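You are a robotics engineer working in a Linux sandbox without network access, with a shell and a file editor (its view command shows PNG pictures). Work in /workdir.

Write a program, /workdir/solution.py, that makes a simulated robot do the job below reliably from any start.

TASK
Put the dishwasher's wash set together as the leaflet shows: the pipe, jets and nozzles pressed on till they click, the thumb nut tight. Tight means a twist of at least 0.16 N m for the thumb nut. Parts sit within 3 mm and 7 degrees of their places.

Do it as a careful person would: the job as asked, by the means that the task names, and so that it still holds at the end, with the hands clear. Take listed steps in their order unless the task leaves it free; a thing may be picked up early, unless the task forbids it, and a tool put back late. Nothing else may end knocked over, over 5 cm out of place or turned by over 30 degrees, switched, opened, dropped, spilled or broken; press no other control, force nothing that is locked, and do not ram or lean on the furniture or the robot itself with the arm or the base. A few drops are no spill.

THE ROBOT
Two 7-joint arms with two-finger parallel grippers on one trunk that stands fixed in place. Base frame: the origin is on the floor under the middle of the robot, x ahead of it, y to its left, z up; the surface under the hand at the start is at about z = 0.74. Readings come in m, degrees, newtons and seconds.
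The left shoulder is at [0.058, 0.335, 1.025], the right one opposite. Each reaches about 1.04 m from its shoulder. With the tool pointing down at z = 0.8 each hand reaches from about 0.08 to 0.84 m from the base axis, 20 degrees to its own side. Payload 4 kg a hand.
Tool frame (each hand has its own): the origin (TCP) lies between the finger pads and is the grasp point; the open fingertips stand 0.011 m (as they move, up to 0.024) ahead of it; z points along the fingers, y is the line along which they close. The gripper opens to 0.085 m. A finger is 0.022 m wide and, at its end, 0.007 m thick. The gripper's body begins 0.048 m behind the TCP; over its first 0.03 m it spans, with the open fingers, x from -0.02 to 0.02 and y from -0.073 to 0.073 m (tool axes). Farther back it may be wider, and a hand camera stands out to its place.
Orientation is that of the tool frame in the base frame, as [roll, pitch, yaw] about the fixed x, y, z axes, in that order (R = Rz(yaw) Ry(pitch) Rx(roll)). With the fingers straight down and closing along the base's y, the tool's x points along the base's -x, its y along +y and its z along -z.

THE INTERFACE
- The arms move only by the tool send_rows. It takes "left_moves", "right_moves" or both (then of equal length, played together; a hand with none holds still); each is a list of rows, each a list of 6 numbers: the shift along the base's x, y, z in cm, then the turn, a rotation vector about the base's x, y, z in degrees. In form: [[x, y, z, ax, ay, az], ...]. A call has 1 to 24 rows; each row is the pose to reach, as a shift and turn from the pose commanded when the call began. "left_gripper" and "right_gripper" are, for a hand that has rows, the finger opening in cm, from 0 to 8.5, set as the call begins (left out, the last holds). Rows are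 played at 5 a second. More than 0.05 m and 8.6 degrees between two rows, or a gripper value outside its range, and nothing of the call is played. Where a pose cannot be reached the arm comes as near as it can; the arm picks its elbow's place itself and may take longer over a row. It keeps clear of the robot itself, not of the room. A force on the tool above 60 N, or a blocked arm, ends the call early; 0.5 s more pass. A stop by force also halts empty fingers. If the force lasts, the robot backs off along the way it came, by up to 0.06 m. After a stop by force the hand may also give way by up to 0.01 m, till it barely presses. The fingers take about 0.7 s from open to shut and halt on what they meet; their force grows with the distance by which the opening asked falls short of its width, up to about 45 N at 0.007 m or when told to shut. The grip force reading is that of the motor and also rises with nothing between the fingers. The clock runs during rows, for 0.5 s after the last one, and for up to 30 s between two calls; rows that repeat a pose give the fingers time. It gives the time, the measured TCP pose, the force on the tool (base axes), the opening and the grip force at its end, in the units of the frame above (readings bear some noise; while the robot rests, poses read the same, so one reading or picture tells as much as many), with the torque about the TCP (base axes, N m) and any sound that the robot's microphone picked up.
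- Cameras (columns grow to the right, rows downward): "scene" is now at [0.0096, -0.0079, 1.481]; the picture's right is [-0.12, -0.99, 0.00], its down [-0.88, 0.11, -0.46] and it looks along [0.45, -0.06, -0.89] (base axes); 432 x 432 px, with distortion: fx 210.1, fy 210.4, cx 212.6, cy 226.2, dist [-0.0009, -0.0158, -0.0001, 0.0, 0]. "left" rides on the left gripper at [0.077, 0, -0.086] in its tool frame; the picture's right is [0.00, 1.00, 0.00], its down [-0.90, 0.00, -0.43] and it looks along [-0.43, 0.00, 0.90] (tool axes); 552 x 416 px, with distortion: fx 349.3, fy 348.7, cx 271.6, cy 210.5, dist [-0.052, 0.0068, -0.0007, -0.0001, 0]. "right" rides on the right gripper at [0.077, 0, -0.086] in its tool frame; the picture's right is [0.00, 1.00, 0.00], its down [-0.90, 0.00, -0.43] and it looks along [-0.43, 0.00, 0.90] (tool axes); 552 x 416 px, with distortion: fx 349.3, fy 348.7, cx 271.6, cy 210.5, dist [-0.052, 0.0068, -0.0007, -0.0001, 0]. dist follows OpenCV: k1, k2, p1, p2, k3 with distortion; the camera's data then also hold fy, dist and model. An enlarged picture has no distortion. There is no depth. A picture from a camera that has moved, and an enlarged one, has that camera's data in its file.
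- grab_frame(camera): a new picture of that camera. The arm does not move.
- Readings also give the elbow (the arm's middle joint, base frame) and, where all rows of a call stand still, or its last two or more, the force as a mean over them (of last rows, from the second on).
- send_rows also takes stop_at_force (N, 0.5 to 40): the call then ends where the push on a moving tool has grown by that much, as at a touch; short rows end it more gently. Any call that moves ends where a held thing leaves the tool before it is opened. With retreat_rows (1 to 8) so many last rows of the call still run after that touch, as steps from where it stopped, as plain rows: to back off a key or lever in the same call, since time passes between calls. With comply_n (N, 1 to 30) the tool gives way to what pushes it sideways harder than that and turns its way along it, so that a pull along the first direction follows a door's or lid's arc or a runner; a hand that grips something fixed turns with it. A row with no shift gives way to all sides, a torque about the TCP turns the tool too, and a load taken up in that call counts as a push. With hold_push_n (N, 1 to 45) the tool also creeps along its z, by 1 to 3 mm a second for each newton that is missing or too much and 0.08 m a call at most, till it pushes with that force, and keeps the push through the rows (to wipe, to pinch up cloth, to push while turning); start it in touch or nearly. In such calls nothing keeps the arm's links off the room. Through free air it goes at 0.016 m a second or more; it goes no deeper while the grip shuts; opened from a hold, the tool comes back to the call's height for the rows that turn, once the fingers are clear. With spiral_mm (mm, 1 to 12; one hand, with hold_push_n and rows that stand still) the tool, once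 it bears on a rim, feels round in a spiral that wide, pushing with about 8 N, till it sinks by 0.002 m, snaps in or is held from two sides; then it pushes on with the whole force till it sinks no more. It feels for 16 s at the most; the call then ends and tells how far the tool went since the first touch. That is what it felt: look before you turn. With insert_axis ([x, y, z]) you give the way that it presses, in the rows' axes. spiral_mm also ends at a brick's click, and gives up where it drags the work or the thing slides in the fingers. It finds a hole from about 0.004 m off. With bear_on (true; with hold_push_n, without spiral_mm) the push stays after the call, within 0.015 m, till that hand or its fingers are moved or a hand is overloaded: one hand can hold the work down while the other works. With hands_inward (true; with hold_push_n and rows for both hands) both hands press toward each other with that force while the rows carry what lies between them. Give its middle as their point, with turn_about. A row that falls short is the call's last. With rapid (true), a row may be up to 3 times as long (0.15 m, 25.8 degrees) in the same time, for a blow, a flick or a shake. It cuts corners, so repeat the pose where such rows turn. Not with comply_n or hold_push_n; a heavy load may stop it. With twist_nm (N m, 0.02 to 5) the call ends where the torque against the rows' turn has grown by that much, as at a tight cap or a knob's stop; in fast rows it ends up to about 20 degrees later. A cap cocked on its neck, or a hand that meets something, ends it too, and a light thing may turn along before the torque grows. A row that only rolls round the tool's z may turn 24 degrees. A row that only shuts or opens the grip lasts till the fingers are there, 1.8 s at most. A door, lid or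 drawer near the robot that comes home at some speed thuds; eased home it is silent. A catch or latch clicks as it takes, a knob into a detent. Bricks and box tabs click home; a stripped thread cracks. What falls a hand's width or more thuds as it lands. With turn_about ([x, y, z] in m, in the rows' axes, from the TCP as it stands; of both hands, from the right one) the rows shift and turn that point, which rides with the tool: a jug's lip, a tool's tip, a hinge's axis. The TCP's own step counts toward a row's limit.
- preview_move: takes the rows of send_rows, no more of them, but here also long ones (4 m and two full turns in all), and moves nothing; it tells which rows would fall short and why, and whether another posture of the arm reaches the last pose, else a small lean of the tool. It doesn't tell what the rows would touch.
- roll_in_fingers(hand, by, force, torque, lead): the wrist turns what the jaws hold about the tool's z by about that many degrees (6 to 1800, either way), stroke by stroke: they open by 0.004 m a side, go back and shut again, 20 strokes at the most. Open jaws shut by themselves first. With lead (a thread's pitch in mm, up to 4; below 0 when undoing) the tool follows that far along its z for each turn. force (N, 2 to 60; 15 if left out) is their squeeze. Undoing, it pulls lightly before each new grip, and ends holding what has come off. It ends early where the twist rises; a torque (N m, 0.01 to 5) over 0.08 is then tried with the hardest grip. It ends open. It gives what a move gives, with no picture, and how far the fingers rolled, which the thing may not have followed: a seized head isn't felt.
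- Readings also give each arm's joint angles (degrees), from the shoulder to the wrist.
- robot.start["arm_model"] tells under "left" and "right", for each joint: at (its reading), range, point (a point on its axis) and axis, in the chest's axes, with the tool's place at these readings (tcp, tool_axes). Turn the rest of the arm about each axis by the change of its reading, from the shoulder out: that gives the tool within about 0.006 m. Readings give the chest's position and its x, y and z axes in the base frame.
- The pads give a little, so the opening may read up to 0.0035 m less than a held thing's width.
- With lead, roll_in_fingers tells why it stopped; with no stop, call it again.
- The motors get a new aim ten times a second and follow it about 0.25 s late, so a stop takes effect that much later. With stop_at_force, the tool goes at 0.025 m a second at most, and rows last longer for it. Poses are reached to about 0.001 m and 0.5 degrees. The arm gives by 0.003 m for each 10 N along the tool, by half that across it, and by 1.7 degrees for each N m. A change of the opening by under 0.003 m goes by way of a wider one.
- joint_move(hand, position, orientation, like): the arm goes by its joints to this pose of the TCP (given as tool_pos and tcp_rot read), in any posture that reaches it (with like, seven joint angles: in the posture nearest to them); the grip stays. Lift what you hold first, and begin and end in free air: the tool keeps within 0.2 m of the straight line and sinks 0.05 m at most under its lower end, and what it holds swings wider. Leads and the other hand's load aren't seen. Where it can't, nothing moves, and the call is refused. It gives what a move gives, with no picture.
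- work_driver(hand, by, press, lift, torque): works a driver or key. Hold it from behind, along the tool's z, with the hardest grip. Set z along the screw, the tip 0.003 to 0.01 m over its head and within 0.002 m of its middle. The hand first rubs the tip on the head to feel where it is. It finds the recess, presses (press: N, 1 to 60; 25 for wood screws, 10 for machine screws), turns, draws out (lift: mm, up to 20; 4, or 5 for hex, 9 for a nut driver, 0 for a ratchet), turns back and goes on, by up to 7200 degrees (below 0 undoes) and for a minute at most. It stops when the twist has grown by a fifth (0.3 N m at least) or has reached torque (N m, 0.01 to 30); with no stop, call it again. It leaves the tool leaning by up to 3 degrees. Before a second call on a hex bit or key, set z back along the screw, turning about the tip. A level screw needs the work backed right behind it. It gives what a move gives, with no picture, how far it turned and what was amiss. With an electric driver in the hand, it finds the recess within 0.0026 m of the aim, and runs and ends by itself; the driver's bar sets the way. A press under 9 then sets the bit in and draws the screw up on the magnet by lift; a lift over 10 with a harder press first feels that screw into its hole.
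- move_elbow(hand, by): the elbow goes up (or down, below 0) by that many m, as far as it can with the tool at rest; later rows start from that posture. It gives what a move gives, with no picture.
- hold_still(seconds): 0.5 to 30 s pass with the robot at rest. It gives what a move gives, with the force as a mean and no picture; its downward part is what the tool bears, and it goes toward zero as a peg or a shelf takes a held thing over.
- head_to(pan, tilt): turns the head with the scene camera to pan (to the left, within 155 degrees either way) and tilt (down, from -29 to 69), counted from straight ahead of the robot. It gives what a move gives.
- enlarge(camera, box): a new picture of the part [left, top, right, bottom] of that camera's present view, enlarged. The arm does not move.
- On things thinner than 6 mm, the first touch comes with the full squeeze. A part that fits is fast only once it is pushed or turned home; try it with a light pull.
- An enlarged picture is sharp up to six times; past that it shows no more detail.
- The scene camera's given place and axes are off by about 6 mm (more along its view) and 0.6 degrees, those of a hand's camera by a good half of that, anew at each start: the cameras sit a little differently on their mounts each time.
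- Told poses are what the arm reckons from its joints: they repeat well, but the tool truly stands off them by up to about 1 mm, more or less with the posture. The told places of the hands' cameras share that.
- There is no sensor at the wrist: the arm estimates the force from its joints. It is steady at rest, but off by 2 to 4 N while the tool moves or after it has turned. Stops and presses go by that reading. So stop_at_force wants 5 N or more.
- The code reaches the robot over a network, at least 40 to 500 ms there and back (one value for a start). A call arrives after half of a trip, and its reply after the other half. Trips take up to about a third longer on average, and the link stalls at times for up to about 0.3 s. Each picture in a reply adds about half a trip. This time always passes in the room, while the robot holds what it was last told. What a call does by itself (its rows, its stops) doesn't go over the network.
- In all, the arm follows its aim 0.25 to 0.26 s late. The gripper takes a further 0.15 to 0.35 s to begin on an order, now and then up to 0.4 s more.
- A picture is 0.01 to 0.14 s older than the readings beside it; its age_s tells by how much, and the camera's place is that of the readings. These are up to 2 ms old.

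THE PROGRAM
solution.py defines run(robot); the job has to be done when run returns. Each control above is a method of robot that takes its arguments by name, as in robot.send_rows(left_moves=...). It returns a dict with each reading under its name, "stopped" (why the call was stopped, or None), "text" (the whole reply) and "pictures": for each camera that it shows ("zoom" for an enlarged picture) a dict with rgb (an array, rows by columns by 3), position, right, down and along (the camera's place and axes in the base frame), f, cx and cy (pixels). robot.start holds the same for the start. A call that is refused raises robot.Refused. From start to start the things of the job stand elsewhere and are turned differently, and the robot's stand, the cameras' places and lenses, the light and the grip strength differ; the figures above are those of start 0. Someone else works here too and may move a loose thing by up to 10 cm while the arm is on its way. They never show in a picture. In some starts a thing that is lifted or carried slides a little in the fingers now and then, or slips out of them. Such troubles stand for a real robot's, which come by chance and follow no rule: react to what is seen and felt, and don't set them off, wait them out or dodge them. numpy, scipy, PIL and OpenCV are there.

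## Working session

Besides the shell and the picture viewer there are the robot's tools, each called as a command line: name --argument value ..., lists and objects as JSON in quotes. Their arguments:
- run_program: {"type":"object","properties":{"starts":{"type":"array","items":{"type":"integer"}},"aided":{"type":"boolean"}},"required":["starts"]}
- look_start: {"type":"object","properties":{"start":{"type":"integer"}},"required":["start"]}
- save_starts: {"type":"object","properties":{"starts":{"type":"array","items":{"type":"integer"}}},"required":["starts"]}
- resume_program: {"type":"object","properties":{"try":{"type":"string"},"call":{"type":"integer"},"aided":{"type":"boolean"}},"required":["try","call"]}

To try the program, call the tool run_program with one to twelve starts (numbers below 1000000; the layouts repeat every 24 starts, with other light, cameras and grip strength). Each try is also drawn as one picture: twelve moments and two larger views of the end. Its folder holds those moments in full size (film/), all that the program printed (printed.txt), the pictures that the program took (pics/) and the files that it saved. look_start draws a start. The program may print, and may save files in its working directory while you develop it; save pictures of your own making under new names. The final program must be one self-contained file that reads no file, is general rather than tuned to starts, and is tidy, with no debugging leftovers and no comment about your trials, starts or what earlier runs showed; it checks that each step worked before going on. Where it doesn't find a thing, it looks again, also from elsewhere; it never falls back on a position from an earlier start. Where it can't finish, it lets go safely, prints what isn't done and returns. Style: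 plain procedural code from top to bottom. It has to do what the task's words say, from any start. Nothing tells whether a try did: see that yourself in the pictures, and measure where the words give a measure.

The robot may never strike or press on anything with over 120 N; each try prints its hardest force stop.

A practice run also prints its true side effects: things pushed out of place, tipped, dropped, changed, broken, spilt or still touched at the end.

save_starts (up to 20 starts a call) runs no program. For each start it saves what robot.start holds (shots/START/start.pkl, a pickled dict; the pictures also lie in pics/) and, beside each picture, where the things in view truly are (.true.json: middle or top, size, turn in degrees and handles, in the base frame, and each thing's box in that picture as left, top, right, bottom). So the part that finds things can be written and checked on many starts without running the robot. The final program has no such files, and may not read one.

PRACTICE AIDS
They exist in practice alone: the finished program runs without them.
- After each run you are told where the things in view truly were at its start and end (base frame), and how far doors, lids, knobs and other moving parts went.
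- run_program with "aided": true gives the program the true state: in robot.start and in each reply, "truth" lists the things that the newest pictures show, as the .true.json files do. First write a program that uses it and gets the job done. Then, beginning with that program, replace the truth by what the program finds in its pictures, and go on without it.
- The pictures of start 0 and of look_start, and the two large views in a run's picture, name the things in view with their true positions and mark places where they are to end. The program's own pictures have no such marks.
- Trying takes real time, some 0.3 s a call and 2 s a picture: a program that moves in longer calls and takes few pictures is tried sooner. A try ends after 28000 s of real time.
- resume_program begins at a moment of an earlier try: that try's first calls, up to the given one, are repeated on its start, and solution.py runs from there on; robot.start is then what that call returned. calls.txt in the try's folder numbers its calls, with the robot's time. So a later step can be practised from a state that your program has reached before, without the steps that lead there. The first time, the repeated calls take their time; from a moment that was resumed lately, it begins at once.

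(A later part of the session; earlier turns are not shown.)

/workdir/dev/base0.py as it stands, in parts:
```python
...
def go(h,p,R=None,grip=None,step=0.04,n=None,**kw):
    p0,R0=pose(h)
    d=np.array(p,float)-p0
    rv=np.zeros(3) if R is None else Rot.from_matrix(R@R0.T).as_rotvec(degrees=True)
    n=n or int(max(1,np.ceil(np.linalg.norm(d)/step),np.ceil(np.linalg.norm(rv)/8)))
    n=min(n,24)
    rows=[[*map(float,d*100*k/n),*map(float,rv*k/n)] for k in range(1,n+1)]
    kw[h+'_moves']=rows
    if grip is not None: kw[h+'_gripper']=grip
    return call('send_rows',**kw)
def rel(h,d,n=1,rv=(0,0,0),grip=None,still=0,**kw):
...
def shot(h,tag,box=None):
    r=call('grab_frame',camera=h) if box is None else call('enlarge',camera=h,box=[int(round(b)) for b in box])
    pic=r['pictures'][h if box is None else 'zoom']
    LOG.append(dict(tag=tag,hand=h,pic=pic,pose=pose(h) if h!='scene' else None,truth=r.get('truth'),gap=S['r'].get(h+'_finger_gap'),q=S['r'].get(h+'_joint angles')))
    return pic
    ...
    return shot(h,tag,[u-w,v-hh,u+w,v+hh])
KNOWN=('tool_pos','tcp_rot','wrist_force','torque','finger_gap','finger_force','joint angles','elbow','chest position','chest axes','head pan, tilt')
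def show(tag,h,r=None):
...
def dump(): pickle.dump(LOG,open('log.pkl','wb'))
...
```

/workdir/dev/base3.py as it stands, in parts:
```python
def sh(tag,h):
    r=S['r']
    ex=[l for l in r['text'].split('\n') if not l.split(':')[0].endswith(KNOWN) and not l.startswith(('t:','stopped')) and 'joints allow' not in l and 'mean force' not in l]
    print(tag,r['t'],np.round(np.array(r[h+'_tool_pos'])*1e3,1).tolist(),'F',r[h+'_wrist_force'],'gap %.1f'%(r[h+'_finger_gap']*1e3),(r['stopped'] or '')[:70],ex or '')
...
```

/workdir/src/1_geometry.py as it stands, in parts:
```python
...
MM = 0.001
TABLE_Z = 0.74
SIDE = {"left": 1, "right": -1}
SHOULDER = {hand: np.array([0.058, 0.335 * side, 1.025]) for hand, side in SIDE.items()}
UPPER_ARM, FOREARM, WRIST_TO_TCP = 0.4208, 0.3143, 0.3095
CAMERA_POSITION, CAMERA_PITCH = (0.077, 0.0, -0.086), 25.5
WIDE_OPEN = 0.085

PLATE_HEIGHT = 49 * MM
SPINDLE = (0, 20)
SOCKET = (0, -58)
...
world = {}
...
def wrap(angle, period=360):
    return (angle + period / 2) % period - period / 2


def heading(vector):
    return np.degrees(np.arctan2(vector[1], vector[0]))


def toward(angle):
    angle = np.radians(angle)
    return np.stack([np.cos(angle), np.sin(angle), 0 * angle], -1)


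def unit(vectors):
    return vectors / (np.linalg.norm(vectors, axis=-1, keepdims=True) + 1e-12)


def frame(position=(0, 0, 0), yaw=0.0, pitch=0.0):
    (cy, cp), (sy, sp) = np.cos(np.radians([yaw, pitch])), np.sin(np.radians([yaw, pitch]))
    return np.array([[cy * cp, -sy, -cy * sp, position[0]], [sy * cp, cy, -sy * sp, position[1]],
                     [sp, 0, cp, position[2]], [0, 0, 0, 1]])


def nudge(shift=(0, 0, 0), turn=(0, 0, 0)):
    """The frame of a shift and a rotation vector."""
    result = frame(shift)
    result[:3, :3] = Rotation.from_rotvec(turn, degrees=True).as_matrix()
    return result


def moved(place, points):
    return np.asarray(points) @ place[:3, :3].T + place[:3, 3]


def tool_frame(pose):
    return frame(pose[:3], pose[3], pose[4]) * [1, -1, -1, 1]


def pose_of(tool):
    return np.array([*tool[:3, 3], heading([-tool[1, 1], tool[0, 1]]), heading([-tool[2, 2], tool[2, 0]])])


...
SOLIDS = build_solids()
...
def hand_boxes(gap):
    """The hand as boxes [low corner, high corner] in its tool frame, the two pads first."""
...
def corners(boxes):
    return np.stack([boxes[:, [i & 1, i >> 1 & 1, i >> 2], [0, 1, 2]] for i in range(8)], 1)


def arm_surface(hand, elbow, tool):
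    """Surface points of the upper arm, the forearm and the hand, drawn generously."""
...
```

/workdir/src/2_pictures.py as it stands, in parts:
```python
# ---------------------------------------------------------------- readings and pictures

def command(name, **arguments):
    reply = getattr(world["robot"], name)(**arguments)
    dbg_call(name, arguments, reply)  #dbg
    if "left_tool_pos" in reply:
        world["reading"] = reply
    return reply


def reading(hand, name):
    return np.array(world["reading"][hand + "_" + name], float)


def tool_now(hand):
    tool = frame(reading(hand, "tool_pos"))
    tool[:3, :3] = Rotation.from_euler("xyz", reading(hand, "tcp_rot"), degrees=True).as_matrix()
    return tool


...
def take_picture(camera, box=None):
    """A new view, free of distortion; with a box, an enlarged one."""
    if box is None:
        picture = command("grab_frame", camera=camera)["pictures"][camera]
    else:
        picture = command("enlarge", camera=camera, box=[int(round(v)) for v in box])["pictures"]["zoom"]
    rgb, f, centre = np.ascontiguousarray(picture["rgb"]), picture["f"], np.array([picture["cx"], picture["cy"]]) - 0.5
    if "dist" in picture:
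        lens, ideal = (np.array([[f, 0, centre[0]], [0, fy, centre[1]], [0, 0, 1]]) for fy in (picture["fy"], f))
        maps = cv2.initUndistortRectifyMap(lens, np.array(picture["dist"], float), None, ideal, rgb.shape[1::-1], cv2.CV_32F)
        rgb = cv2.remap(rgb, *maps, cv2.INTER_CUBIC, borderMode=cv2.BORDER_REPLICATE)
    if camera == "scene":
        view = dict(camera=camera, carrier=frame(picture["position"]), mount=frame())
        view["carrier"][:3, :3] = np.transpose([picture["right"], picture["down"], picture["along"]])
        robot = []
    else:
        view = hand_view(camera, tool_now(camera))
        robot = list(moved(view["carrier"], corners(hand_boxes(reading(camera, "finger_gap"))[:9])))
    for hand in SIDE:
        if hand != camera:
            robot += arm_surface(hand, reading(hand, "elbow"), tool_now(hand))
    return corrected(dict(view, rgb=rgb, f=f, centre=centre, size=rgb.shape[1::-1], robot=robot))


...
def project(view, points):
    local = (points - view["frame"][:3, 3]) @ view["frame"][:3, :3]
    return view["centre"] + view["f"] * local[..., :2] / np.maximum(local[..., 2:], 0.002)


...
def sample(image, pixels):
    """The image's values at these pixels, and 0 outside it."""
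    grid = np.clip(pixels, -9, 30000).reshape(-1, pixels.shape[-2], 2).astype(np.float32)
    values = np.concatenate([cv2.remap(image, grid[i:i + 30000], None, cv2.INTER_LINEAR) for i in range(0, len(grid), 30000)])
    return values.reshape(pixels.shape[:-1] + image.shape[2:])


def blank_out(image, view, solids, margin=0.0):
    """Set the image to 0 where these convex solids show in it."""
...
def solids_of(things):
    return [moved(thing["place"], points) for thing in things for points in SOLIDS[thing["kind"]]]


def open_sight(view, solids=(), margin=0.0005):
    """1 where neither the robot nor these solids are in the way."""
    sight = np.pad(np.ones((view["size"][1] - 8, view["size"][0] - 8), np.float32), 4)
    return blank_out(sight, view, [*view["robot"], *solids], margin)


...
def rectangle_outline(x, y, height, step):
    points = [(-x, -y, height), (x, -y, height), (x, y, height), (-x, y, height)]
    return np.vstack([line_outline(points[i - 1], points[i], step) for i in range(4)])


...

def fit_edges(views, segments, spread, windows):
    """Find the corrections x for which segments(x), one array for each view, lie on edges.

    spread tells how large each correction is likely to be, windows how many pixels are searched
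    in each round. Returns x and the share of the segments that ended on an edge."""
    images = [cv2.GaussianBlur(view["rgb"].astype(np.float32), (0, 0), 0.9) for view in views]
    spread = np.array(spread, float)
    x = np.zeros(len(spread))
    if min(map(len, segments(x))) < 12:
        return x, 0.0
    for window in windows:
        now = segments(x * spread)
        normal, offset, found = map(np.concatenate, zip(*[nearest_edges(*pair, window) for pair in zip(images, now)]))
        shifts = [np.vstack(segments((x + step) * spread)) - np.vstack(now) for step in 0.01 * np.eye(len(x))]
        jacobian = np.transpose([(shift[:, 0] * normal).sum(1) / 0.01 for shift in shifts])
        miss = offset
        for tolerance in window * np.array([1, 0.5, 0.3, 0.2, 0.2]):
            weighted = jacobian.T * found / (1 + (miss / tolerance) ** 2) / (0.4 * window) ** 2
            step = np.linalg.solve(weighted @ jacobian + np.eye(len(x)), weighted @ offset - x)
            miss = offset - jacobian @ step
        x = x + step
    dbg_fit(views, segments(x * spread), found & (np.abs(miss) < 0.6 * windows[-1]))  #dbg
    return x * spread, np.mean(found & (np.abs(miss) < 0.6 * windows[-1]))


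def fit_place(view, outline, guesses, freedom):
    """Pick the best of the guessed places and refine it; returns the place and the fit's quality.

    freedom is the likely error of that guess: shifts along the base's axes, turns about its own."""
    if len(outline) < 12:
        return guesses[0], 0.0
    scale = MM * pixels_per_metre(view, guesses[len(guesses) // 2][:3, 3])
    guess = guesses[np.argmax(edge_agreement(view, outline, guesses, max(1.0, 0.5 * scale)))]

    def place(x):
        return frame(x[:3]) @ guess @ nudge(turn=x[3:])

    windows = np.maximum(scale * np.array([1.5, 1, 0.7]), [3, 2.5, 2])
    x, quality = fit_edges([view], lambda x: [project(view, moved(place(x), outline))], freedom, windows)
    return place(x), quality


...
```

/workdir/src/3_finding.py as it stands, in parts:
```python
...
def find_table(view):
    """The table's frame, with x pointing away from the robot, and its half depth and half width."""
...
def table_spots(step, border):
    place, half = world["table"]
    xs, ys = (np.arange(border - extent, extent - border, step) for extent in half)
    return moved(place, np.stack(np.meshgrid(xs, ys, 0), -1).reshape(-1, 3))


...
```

```bash
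cd /workdir && cat > src/4_motion.py <<'E'
# ---------------------------------------------------------------- reach, clearance and moves

def arm_shape(hand, poses):
    """The likely elbow and wrist for these poses, and the forearm's direction in the tool's axes."""
    up, tilt, side = np.array([0, 0, 1.0]), np.radians(poses[..., 4:]), toward(poses[..., 3])
    axes = [side * np.cos(tilt) + up * np.sin(tilt), toward(poses[..., 3] - 90), side * np.sin(tilt) - up * np.cos(tilt)]
    wrist = poses[..., :3] - WRIST_TO_TCP * axes[2]
    reach = np.linalg.norm(wrist - SHOULDER[hand], axis=-1, keepdims=True)
    line = (wrist - SHOULDER[hand]) / reach
    left = unit(np.cross(up, line))
    along = np.minimum((UPPER_ARM ** 2 - FOREARM ** 2 + reach ** 2) / (2 * reach), UPPER_ARM)
    swivel = 0.94 * np.cross(line, left) + 0.34 * SIDE[hand] * left
    elbow = SHOULDER[hand] + along * line + np.sqrt(UPPER_ARM ** 2 - along ** 2) * swivel
    return elbow, wrist, np.array([(unit(wrist - elbow) * axis).sum(-1) for axis in axes])


def strain(hand, poses):
    """0 for an easy pose, 1 where the arm nears one of its limits."""
    elbow, wrist, forearm = arm_shape(hand, poses)
    line = wrist - SHOULDER[hand]
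    reach, roll, bend = np.linalg.norm(line, axis=-1), heading(forearm), np.degrees(np.arccos(forearm[2]))
    twist = np.abs(wrap(roll - poses[..., 3] + heading(line.T)))
    lean = ((elbow - SHOULDER[hand]) * toward(heading(line.T))).sum(-1)
    ranges = [(reach, 0.66, 0.726), (reach, 0.33, 0.262), (np.abs(roll), 120, 158), (bend, 100, 114),
              (bend, 32, 16), (twist, 50, 90), (lean, 0.09, 0.02), (-SIDE[hand] * heading(line.T), 55, 80)]
    return np.maximum(0, np.max([(value - easy) / (limit - easy) for value, easy, limit in ranges], axis=0))


def obstacles(without=None):
    points = np.vstack([np.zeros((0, 3))] + solids_of([thing for thing in world["things"] if thing is not without]))
    return points[np.unique(np.round(points / 0.004) @ [1, 1e3, 1e6], return_index=True)[1]]


def box_distance(points, place, boxes):
    local = (points - place[:3, 3]) @ place[:3, :3]
    near = local[((local > boxes[:, 0].min(0) - AMPLE_ROOM) & (local < boxes[:, 1].max(0) + AMPLE_ROOM)).all(1)].T[:, None]
    low, high = boxes.transpose(1, 2, 0)[..., None]
    return np.maximum(low - near, near - high).max(0).min(initial=AMPLE_ROOM)


def clearance(hand, poses, gap, points, load=None):
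    """For each pose, the room between the hand, its forearm and its load and everything else."""
    boxes, rooms = hand_boxes(gap), []
    to_table, (depth, width) = np.linalg.inv(world["table"][0]), world["table"][1]
    for pose, elbow, wrist in zip(poses, *arm_shape(hand, np.array(poses))[:2]):
        tool = tool_frame(pose)
        x, y, z = moved(to_table @ tool, corners(boxes[2:]).reshape(-1, 3)).T
        slope = np.degrees(np.arcsin(unit(elbow - wrist)[2]))
        forearm = np.array([[(0, -0.05, -0.05), (FOREARM, 0.05, 0.05)]])
        room = [box_distance(points, tool, boxes), box_distance(points, frame(wrist, heading(elbow - wrist), slope), forearm),
                z.min() + 0.004, depth + WALL_GAP - x.max(), width + WALL_GAP - np.abs(y).max()]
        if load:
            bounds = np.array([(solid.min(0), solid.max(0)) for solid in SOLIDS[load["kind"]]])
            room.append(box_distance(points, tool @ load["hold"], bounds))
        rooms.append(min(room))
    return np.array(rooms)


def turn_between(a, b):
    return Rotation.from_matrix(b[:3, :3] @ a[:3, :3].T).as_rotvec(degrees=True)


def aim_of(hand):
    return pose_of(world["aim"][hand])


def send(hand, poses, gap=None, **options):
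    """Play these poses as rows, and keep track of the pose that the arm has been told to hold."""
    start = world["aim"][hand]
    options[hand + "_moves"] = [np.append(100 * (pose[:3] - start[:3, 3]), turn_between(start, tool_frame(pose))).tolist()
                                for pose in poses]
    if gap is not None:
        options[hand + "_gripper"] = float(100 * gap)
    reply = command("send_rows", **options)
    world["aim"][hand] = tool_frame(poses[-1])
    if "hold_push_n" in options:
        world["aim"][hand] = tool_now(hand)
    elif reply["stopped"]:
        path = np.array([pose_of(start), *poses])
        path[:, 3] = np.unwrap(path[:, 3], period=360)
        path = np.linspace(path[:-1], path[1:], 100).reshape(-1, 5)
        miss = np.linalg.norm(wrap(path - pose_of(tool_now(hand))) * [1, 1, 1, MM, MM], axis=1)
        world["aim"][hand] = tool_frame(path[miss.argmin()])
    return reply


def trim_aim(hand):
    """At rest in free air the tool stands where it was told to, give or take a little noise."""
    aim, tool = world["aim"][hand], tool_now(hand)
    shift, turn = tool[:3, 3] - aim[:3, 3], turn_between(aim, tool)
    aim[:3, 3] += shift * (1 if np.linalg.norm(shift) > 1.2 * MM else 0.25)
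    aim[:3, :3] = nudge(turn=turn * (1 if np.linalg.norm(turn) > 0.9 else 0.25))[:3, :3] @ aim[:3, :3]


def glide(hand, goal, step=0.025, **options):
    """Go to a pose in a straight line."""
    start = aim_of(hand)
    change = wrap(goal - start)
    rows = min(22, 1 + int(max(np.linalg.norm(change[:3]) / step, np.linalg.norm(change[3:]) / 7)))
    return send(hand, [start + change * (i + 1) / rows for i in range(rows)], **options)


def set_gap(hand, gap):
    return send(hand, [aim_of(hand)], gap)


def to_polar(hand, pose, roll=None):
    """A pose as the wrist's bearing and distance from the shoulder, height, relative yaw and tilt."""
    _, wrist, forearm = arm_shape(hand, pose)
    line = wrist - SHOULDER[hand]
    roll = heading(forearm) if roll is None else roll
    return np.array([heading(line), np.hypot(*line[:2]), pose[2], roll + wrap(pose[3] - heading(line) - roll), pose[4]])


def from_polar(hand, polar):
    """The poses for these polar values, drawn in where the arm would fall short."""
    bearing, distance, height, yaw, tilt = np.transpose(polar)
    rise = height + WRIST_TO_TCP * np.cos(np.radians(tilt)) - SHOULDER[hand][2]
    distance = np.minimum(distance, np.sqrt(0.7255 ** 2 - rise ** 2))
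    lean = WRIST_TO_TCP * np.sin(np.radians(tilt))
    x, y, _ = (SHOULDER[hand] + distance[:, None] * toward(bearing) + lean[:, None] * toward(bearing + yaw)).T
    return np.column_stack([x, y, height, bearing + yaw, tilt])


def route(hand, knots):
    """Poses through these polar knots, three to a row."""
    polar = np.vstack([np.linspace(a, b, 40) for a, b in zip(knots, knots[1:])])
    change = np.diff(from_polar(hand, polar), axis=0)
    rows = np.maximum(np.linalg.norm(change[:, :3], axis=1) / 0.044, np.linalg.norm(change[:, 3:], axis=1) / 7.8)
    rows = np.append(0, np.cumsum(rows + 1e-9))
    stops = np.linspace(0, rows[-1], 3 * int(np.ceil(rows[-1])) + 1)
    return from_polar(hand, np.column_stack([np.interp(stops, rows, values) for values in polar.T]))


def find_route(hand, goal, gap, load):
    """The shortest of a family of routes that keeps clear of everything known."""
    start, roll = aim_of(hand), -SIDE[hand] * reading(hand, "joint angles")[6]
    first, last = to_polar(hand, start, roll), to_polar(hand, goal)
    routes = [route(hand, [first, last])]
    for back in (0, 0.08):
        ends = [to_polar(hand, pose - [*(back * tool_frame(pose)[:3, 2]), 0, 0], near)
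                for pose, near in [(start, roll), (goal, last[3])]]
        lowest = max(ends[0][2], ends[1][2])
        for height in np.arange(lowest, max(lowest + 0.01, TABLE_Z + 0.38), 0.035):
            for distance in (0.8, 0.58, 0.45):
                tops = [np.array([end[0], min(end[1], distance), height, *end[3:]]) for end in ends]
                routes.append(route(hand, [first, ends[0], *tops, ends[1], last]))
    other = other_hand(hand)
    points = np.vstack([obstacles(), *arm_surface(other, reading(other, "elbow"), tool_now(other))])
    best = np.inf, None
    for poses in sorted(routes, key=len):
        cost = len(poses) / 3 + 60 * max(0, strain(hand, poses).max() - max(1.0, strain(hand, start)))
        if cost < best[0]:
            room = clearance(hand, poses, gap, points, load)
            wanted = [0.8 * room[i] + 0.1 * np.linalg.norm(poses[:, :3] - poses[i, :3], axis=1) for i in (0, -1)]
            cost += 3000 * max(0, np.max(np.minimum(np.minimum(*wanted), 0.9 * AMPLE_ROOM) - room))
            if cost < best[0]:
                best = cost, poses
                dbg_room = room.min()  #dbg
    dbg("route", hand, len(best[1]) // 3, "cost", best[0], "room", dbg_room * 1000, "strain", strain(hand, best[1]).max(), "to", goal)  #dbg
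    return best[1]


def other_hand(hand):
    return "right" if hand == "left" else "left"


def travel(hand, goal, gap=None, load=None):
    """Go to a pose through free air; tells whether the hand got there."""
    poses = find_route(hand, goal, max(gap or 0, reading(hand, "finger_gap")), load)
    rows = [poses[1], *poses[3:-1:3], poses[-2], goal, goal]
    for part in np.array_split(rows, 1 + (len(rows) - 1) // 22):
        stopped = send(hand, part, gap)["stopped"]
        if stopped:
            break
    trim_aim(hand)
    return not stopped and np.linalg.norm(tool_now(hand)[:3, 3] - goal[:3]) < 0.004


def park(hand):
    """Swing the arm aside, to where it hides least of the table from the head camera."""
    eye = frame((0, 0, 1.48), heading(world["table"][0][:, 3]), 40) * [1, -1, -1, 1]
    view = dict(frame=eye, f=100, centre=np.array([150, 150]))
    spots = project(view, table_spots(0.05, 0.05))
    ahead = heading(world["table"][0][:3, 3] - SHOULDER[hand])
    yaw = np.clip(-SIDE[hand] * reading(hand, "joint angles")[6], -100, 100)
    swings = np.arange(30, 121, 10)
    poses = from_polar(hand, [(ahead + SIDE[hand] * swing, 0.37, TABLE_Z + 0.29, yaw, 0) for swing in swings])
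    costs = swings / 1000 + 100 * (AMPLE_ROOM - clearance(hand, poses, WIDE_OPEN, obstacles()))
    for i, pose in enumerate(poses):
        arm = arm_surface(hand, arm_shape(hand, pose)[0], tool_frame(pose))
        costs[i] += 1 - sample(blank_out(np.ones((300, 300), np.float32), view, arm), spots).mean()
    travel(hand, poses[costs.argmin()], WIDE_OPEN)
    world["parked"].add(hand)


def bring_in(hand):
    """Give this hand the table to itself."""
    if other_hand(hand) not in world["parked"]:
        park(other_hand(hand))
    world["parked"].discard(hand)


def park_both():
    for hand in SIDE:
        if hand not in world["parked"]:
            park(hand)


E
python - <<'E'
import re
p='/workdir/src/1_geometry.py';s=open(p).read()
s=s.replace("WIDE_OPEN = 0.085\n","WIDE_OPEN = 0.085\nAMPLE_ROOM = 0.03\nWALL_GAP = 0.12\n");open(p,'w').write(s)
E
cat > src/9_debug.py <<'E'
# ---- development only
import pickle, time, os, traceback
DBG = dict(n=0, k=0, out=".", quiet=False, notes=[], log=None)
def fmt(v):
    if isinstance(v, np.ndarray) and v.shape == (4, 4):
        return "<%.1f %.1f %.1f y%.1f t%.1f>" % (*(v[:3, 3] * 1000), heading(v[:, 0]), np.degrees(np.arccos(np.clip(v[2, 2], -1, 1))))
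    if isinstance(v, np.ndarray) and v.shape == (5,):
        return "[%.1f %.1f %.1f y%.0f t%.0f]" % (*(v[:3] * 1000), wrap(v[3]), v[4])
    if isinstance(v, np.ndarray) and v.ndim: return "(" + " ".join(fmt(x) for x in v) + ")"
    if isinstance(v, (float, np.floating, np.ndarray)): return "%.3g" % v
    return str(v)
def dbg(*a):
    if not DBG["quiet"]:
        with open(DBG["out"] + "/log.txt", "a") as f: print("%d %.0f" % (DBG["n"], world["reading"]["t"]), *map(fmt, a), file=f)
def dbg_call(name, arguments, reply):
    DBG["n"] += 1
    if DBG["log"] is None: DBG["log"] = open("calls.pkl", "wb"); pickle.dump(world["robot"].start, DBG["log"])
    if DBG["log"]:
        r = dict(reply); r["pictures"] = {k: dict(p, rgb=cv2.imencode(".png", p["rgb"])[1].tobytes()) for k, p in (reply.get("pictures") or {}).items()}
        pickle.dump((name, arguments, r), DBG["log"]); DBG["log"].flush()
    if "left_tool_pos" in reply:
        known = ('tool_pos', 'tcp_rot', 'wrist_force', 'torque', 'finger_gap', 'finger_force', 'joint angles', 'elbow', 'chest position', 'chest axes', 'head pan, tilt', 'mean force')
        extra = [l[:110] for l in reply["text"].split("\n") if l and not l.split(":")[0].endswith(known) and not l.startswith("t:") and "joints allow" not in l and "mean force" not in l]
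        opts = {k: v for k, v in arguments.items() if not k.endswith(("moves", "gripper"))}
        h = arguments.get("hand") or ("left" if "left_moves" in arguments else "right")
        if extra or opts:
            dbg("   >", name if name != "send_rows" else "", opts, pose_of(tool_now(h)), "F", reading(h, "wrist_force"), "T", reading(h, "torque"), "gap", reading(h, "finger_gap") * 1000, *extra)
def dbg_save(im, tag):
    DBG["k"] += 1
    if not DBG["quiet"]: cv2.imwrite("%s/d%03d_%03d_%s.jpg" % (DBG["out"], DBG["n"], DBG["k"], tag), im[..., ::-1], [1, 88])
def dbg_dots(im, uv, col):
    for u, v in uv:
        if abs(u) < 5e3 and abs(v) < 5e3: cv2.circle(im, (int(u * 16), int(v * 16)), 14, col, -1, cv2.LINE_AA, 4)
def dbg_fit(views, segs, ok):
    i = 0
    tag = [f.name for f in traceback.extract_stack() if f.name not in ("dbg_fit", "fit_edges", "fit_place", "<listcomp>", "<genexpr>")][-1]
    for v, s in zip(views, segs):
        im = v["rgb"].copy(); k = ok[i:i + len(s)]; i += len(s)
        dbg_dots(im, s[k, 0], (0, 255, 255)); dbg_dots(im, s[~k, 0], (255, 0, 255)); dbg_save(im, tag)
def dbg_note(kind, score, place):
    if place is not None: DBG["notes"].append("%s %.2f (%.0f %.0f)" % (kind, score, *(place[:2, 3] * 1000)))
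def dbg_things(view):
    dbg("seen", view["camera"], "; ".join(DBG["notes"])); DBG["notes"] = []
    im = (view["rgb"] * (.6 + .4 * open_sight(view)[..., None])).astype(np.uint8)
    for t in world["things"]:
        for s in solids_of([t]):
            s = s[(s - view["frame"][:3, 3]) @ view["frame"][:3, 2] > 0.02]
            if len(s) > 2: cv2.polylines(im, [cv2.convexHull(np.clip(project(view, s), -9999, 9999).round().astype(np.int32))], True, (255, 0, 255), 1)
        u = project(view, t["place"][:3, 3])
        if abs(u).max() < 3000: cv2.putText(im, t["kind"], (int(u[0]) + 12, int(u[1])), 0, .4, (255, 255, 255), 1)
    dbg_save(im, "things")
def dbg_state(tag):
    dbg("=====", tag)
    if DBG["log"]: pickle.dump({k: v for k, v in world.items() if k not in ("robot", "reading")}, open("state%03d.pkl" % DBG["n"], "wb"))
E
cat > dev/lib.py <<'E'
# exec this to get the program's functions offline
import glob,pickle,os,shutil,sys,json
for _f in sorted(glob.glob('/workdir/src/[1-9]_*.py')): exec(compile(open(_f).read(),_f,'exec'))
np.set_printoptions(precision=4,suppress=True,linewidth=200)
def outdir(d='/tmp/o'):
    shutil.rmtree(d,ignore_errors=True);os.makedirs(d);DBG.update(out=d,log=False,n=0,k=0)
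def load_calls(run):
    f=open(f'/workdir/runs/{run}/calls.pkl','rb');start=pickle.load(f);C=[]
    while True:
        try: c=pickle.load(f)
        except Exception: break
        C.append(c)
    return start,C
def decode(r):
    return dict(r,pictures={k:dict(p,rgb=cv2.imdecode(np.frombuffer(p['rgb'],np.uint8),1)) if isinstance(p['rgb'],bytes) else p for k,p in r.get('pictures',{}).items()})
class EndOfLog(BaseException): pass
class Replay:
    class Refused(Exception): pass
    def __init__(s,start,C): s.start=start;s.C=C;s.i=0
    def __getattr__(s,name):
        def f(**kw):
            if s.i>=len(s.C) or s.C[s.i][0]!=name: raise EndOfLog(f'call {s.i+1}: {name}')
            s.i+=1;return decode(s.C[s.i-1][2])
        return f
def mont(ims,cols,fn='/tmp/a.png',sc=1):
    ims=[cv2.resize(i,None,fx=sc,fy=sc,interpolation=cv2.INTER_AREA) for i in ims]
    h=max(i.shape[0] for i in ims);w=max(i.shape[1] for i in ims);M=np.zeros((h*((len(ims)+cols-1)//cols),w*cols,3),np.uint8)
    for k,i in enumerate(ims): M[k//cols*h:k//cols*h+i.shape[0],k%cols*w:k%cols*w+i.shape[1]]=i
    cv2.imwrite(fn,M[...,::-1])
E
cat > /tmp/t.py <<'E'
exec(open('/workdir/dev/lib.py').read());outdir()
ims=[]
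for s in range(12):
    st=pickle.load(open(f'/workdir/shots/{s}/start.pkl','rb'))
    world.update(robot=Replay(st,[('grab_frame',{},dict(pictures=st['pictures']))]),reading=st,correction={c:np.zeros(9) for c in ('scene','left','right')})
    v=take_picture('scene');T,h=world['table']=find_table(v);print(s,fmt(T),h)
    im=v['rgb'].copy();dbg_dots(im,project(v,moved(T,rectangle_outline(*(h*1000),0,40)[:,0])),(255,0,255))
    for g,c in ((.1,(255,255,0)),(.2,(0,255,255))): dbg_dots(im,project(v,moved(T,rectangle_outline(*((h+[.5,g])*1000),-740,60)[:,0])),c)
    ims.append(im)
mont([ims[i] for i in (0,3,6,8,9,11)],3,sc=1.3)
E
python /tmp/t.py
```

```text
0 <657.6 -80.4 740.0 y-0.9 t0.0> [0.3762 0.6484]
1 <566.6 403.5 740.0 y-0.0 t0.0> [0.3822 0.6527]
2 <679.4 16.5 740.0 y-0.2 t0.0> [0.3787 0.6488]
3 <717.3 42.5 740.0 y-0.1 t0.0> [0.3826 0.6548]
4 <599.1 -51.7 740.0 y-0.4 t0.0> [0.3662 0.6358]
5 <661.9 -92.0 740.0 y0.2 t0.0> [0.3805 0.6534]
6 <743.7 -95.5 740.0 y-0.5 t0.0> [0.3735 0.651 ]
7 <650.6 14.9 740.0 y-0.2 t0.0> [0.3657 0.6384]
8 <717.6 150.0 740.0 y0.1 t0.0> [0.3753 0.642 ]
9 <759.6 6.7 740.0 y-0.5 t0.0> [0.3791 0.6518]
10 <595.0 -604.7 740.0 y-43.6 t0.0> [0.3744 0.6399]
11 <718.4 326.9 740.0 y0.5 t0.0> [0.3814 0.6386]
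```

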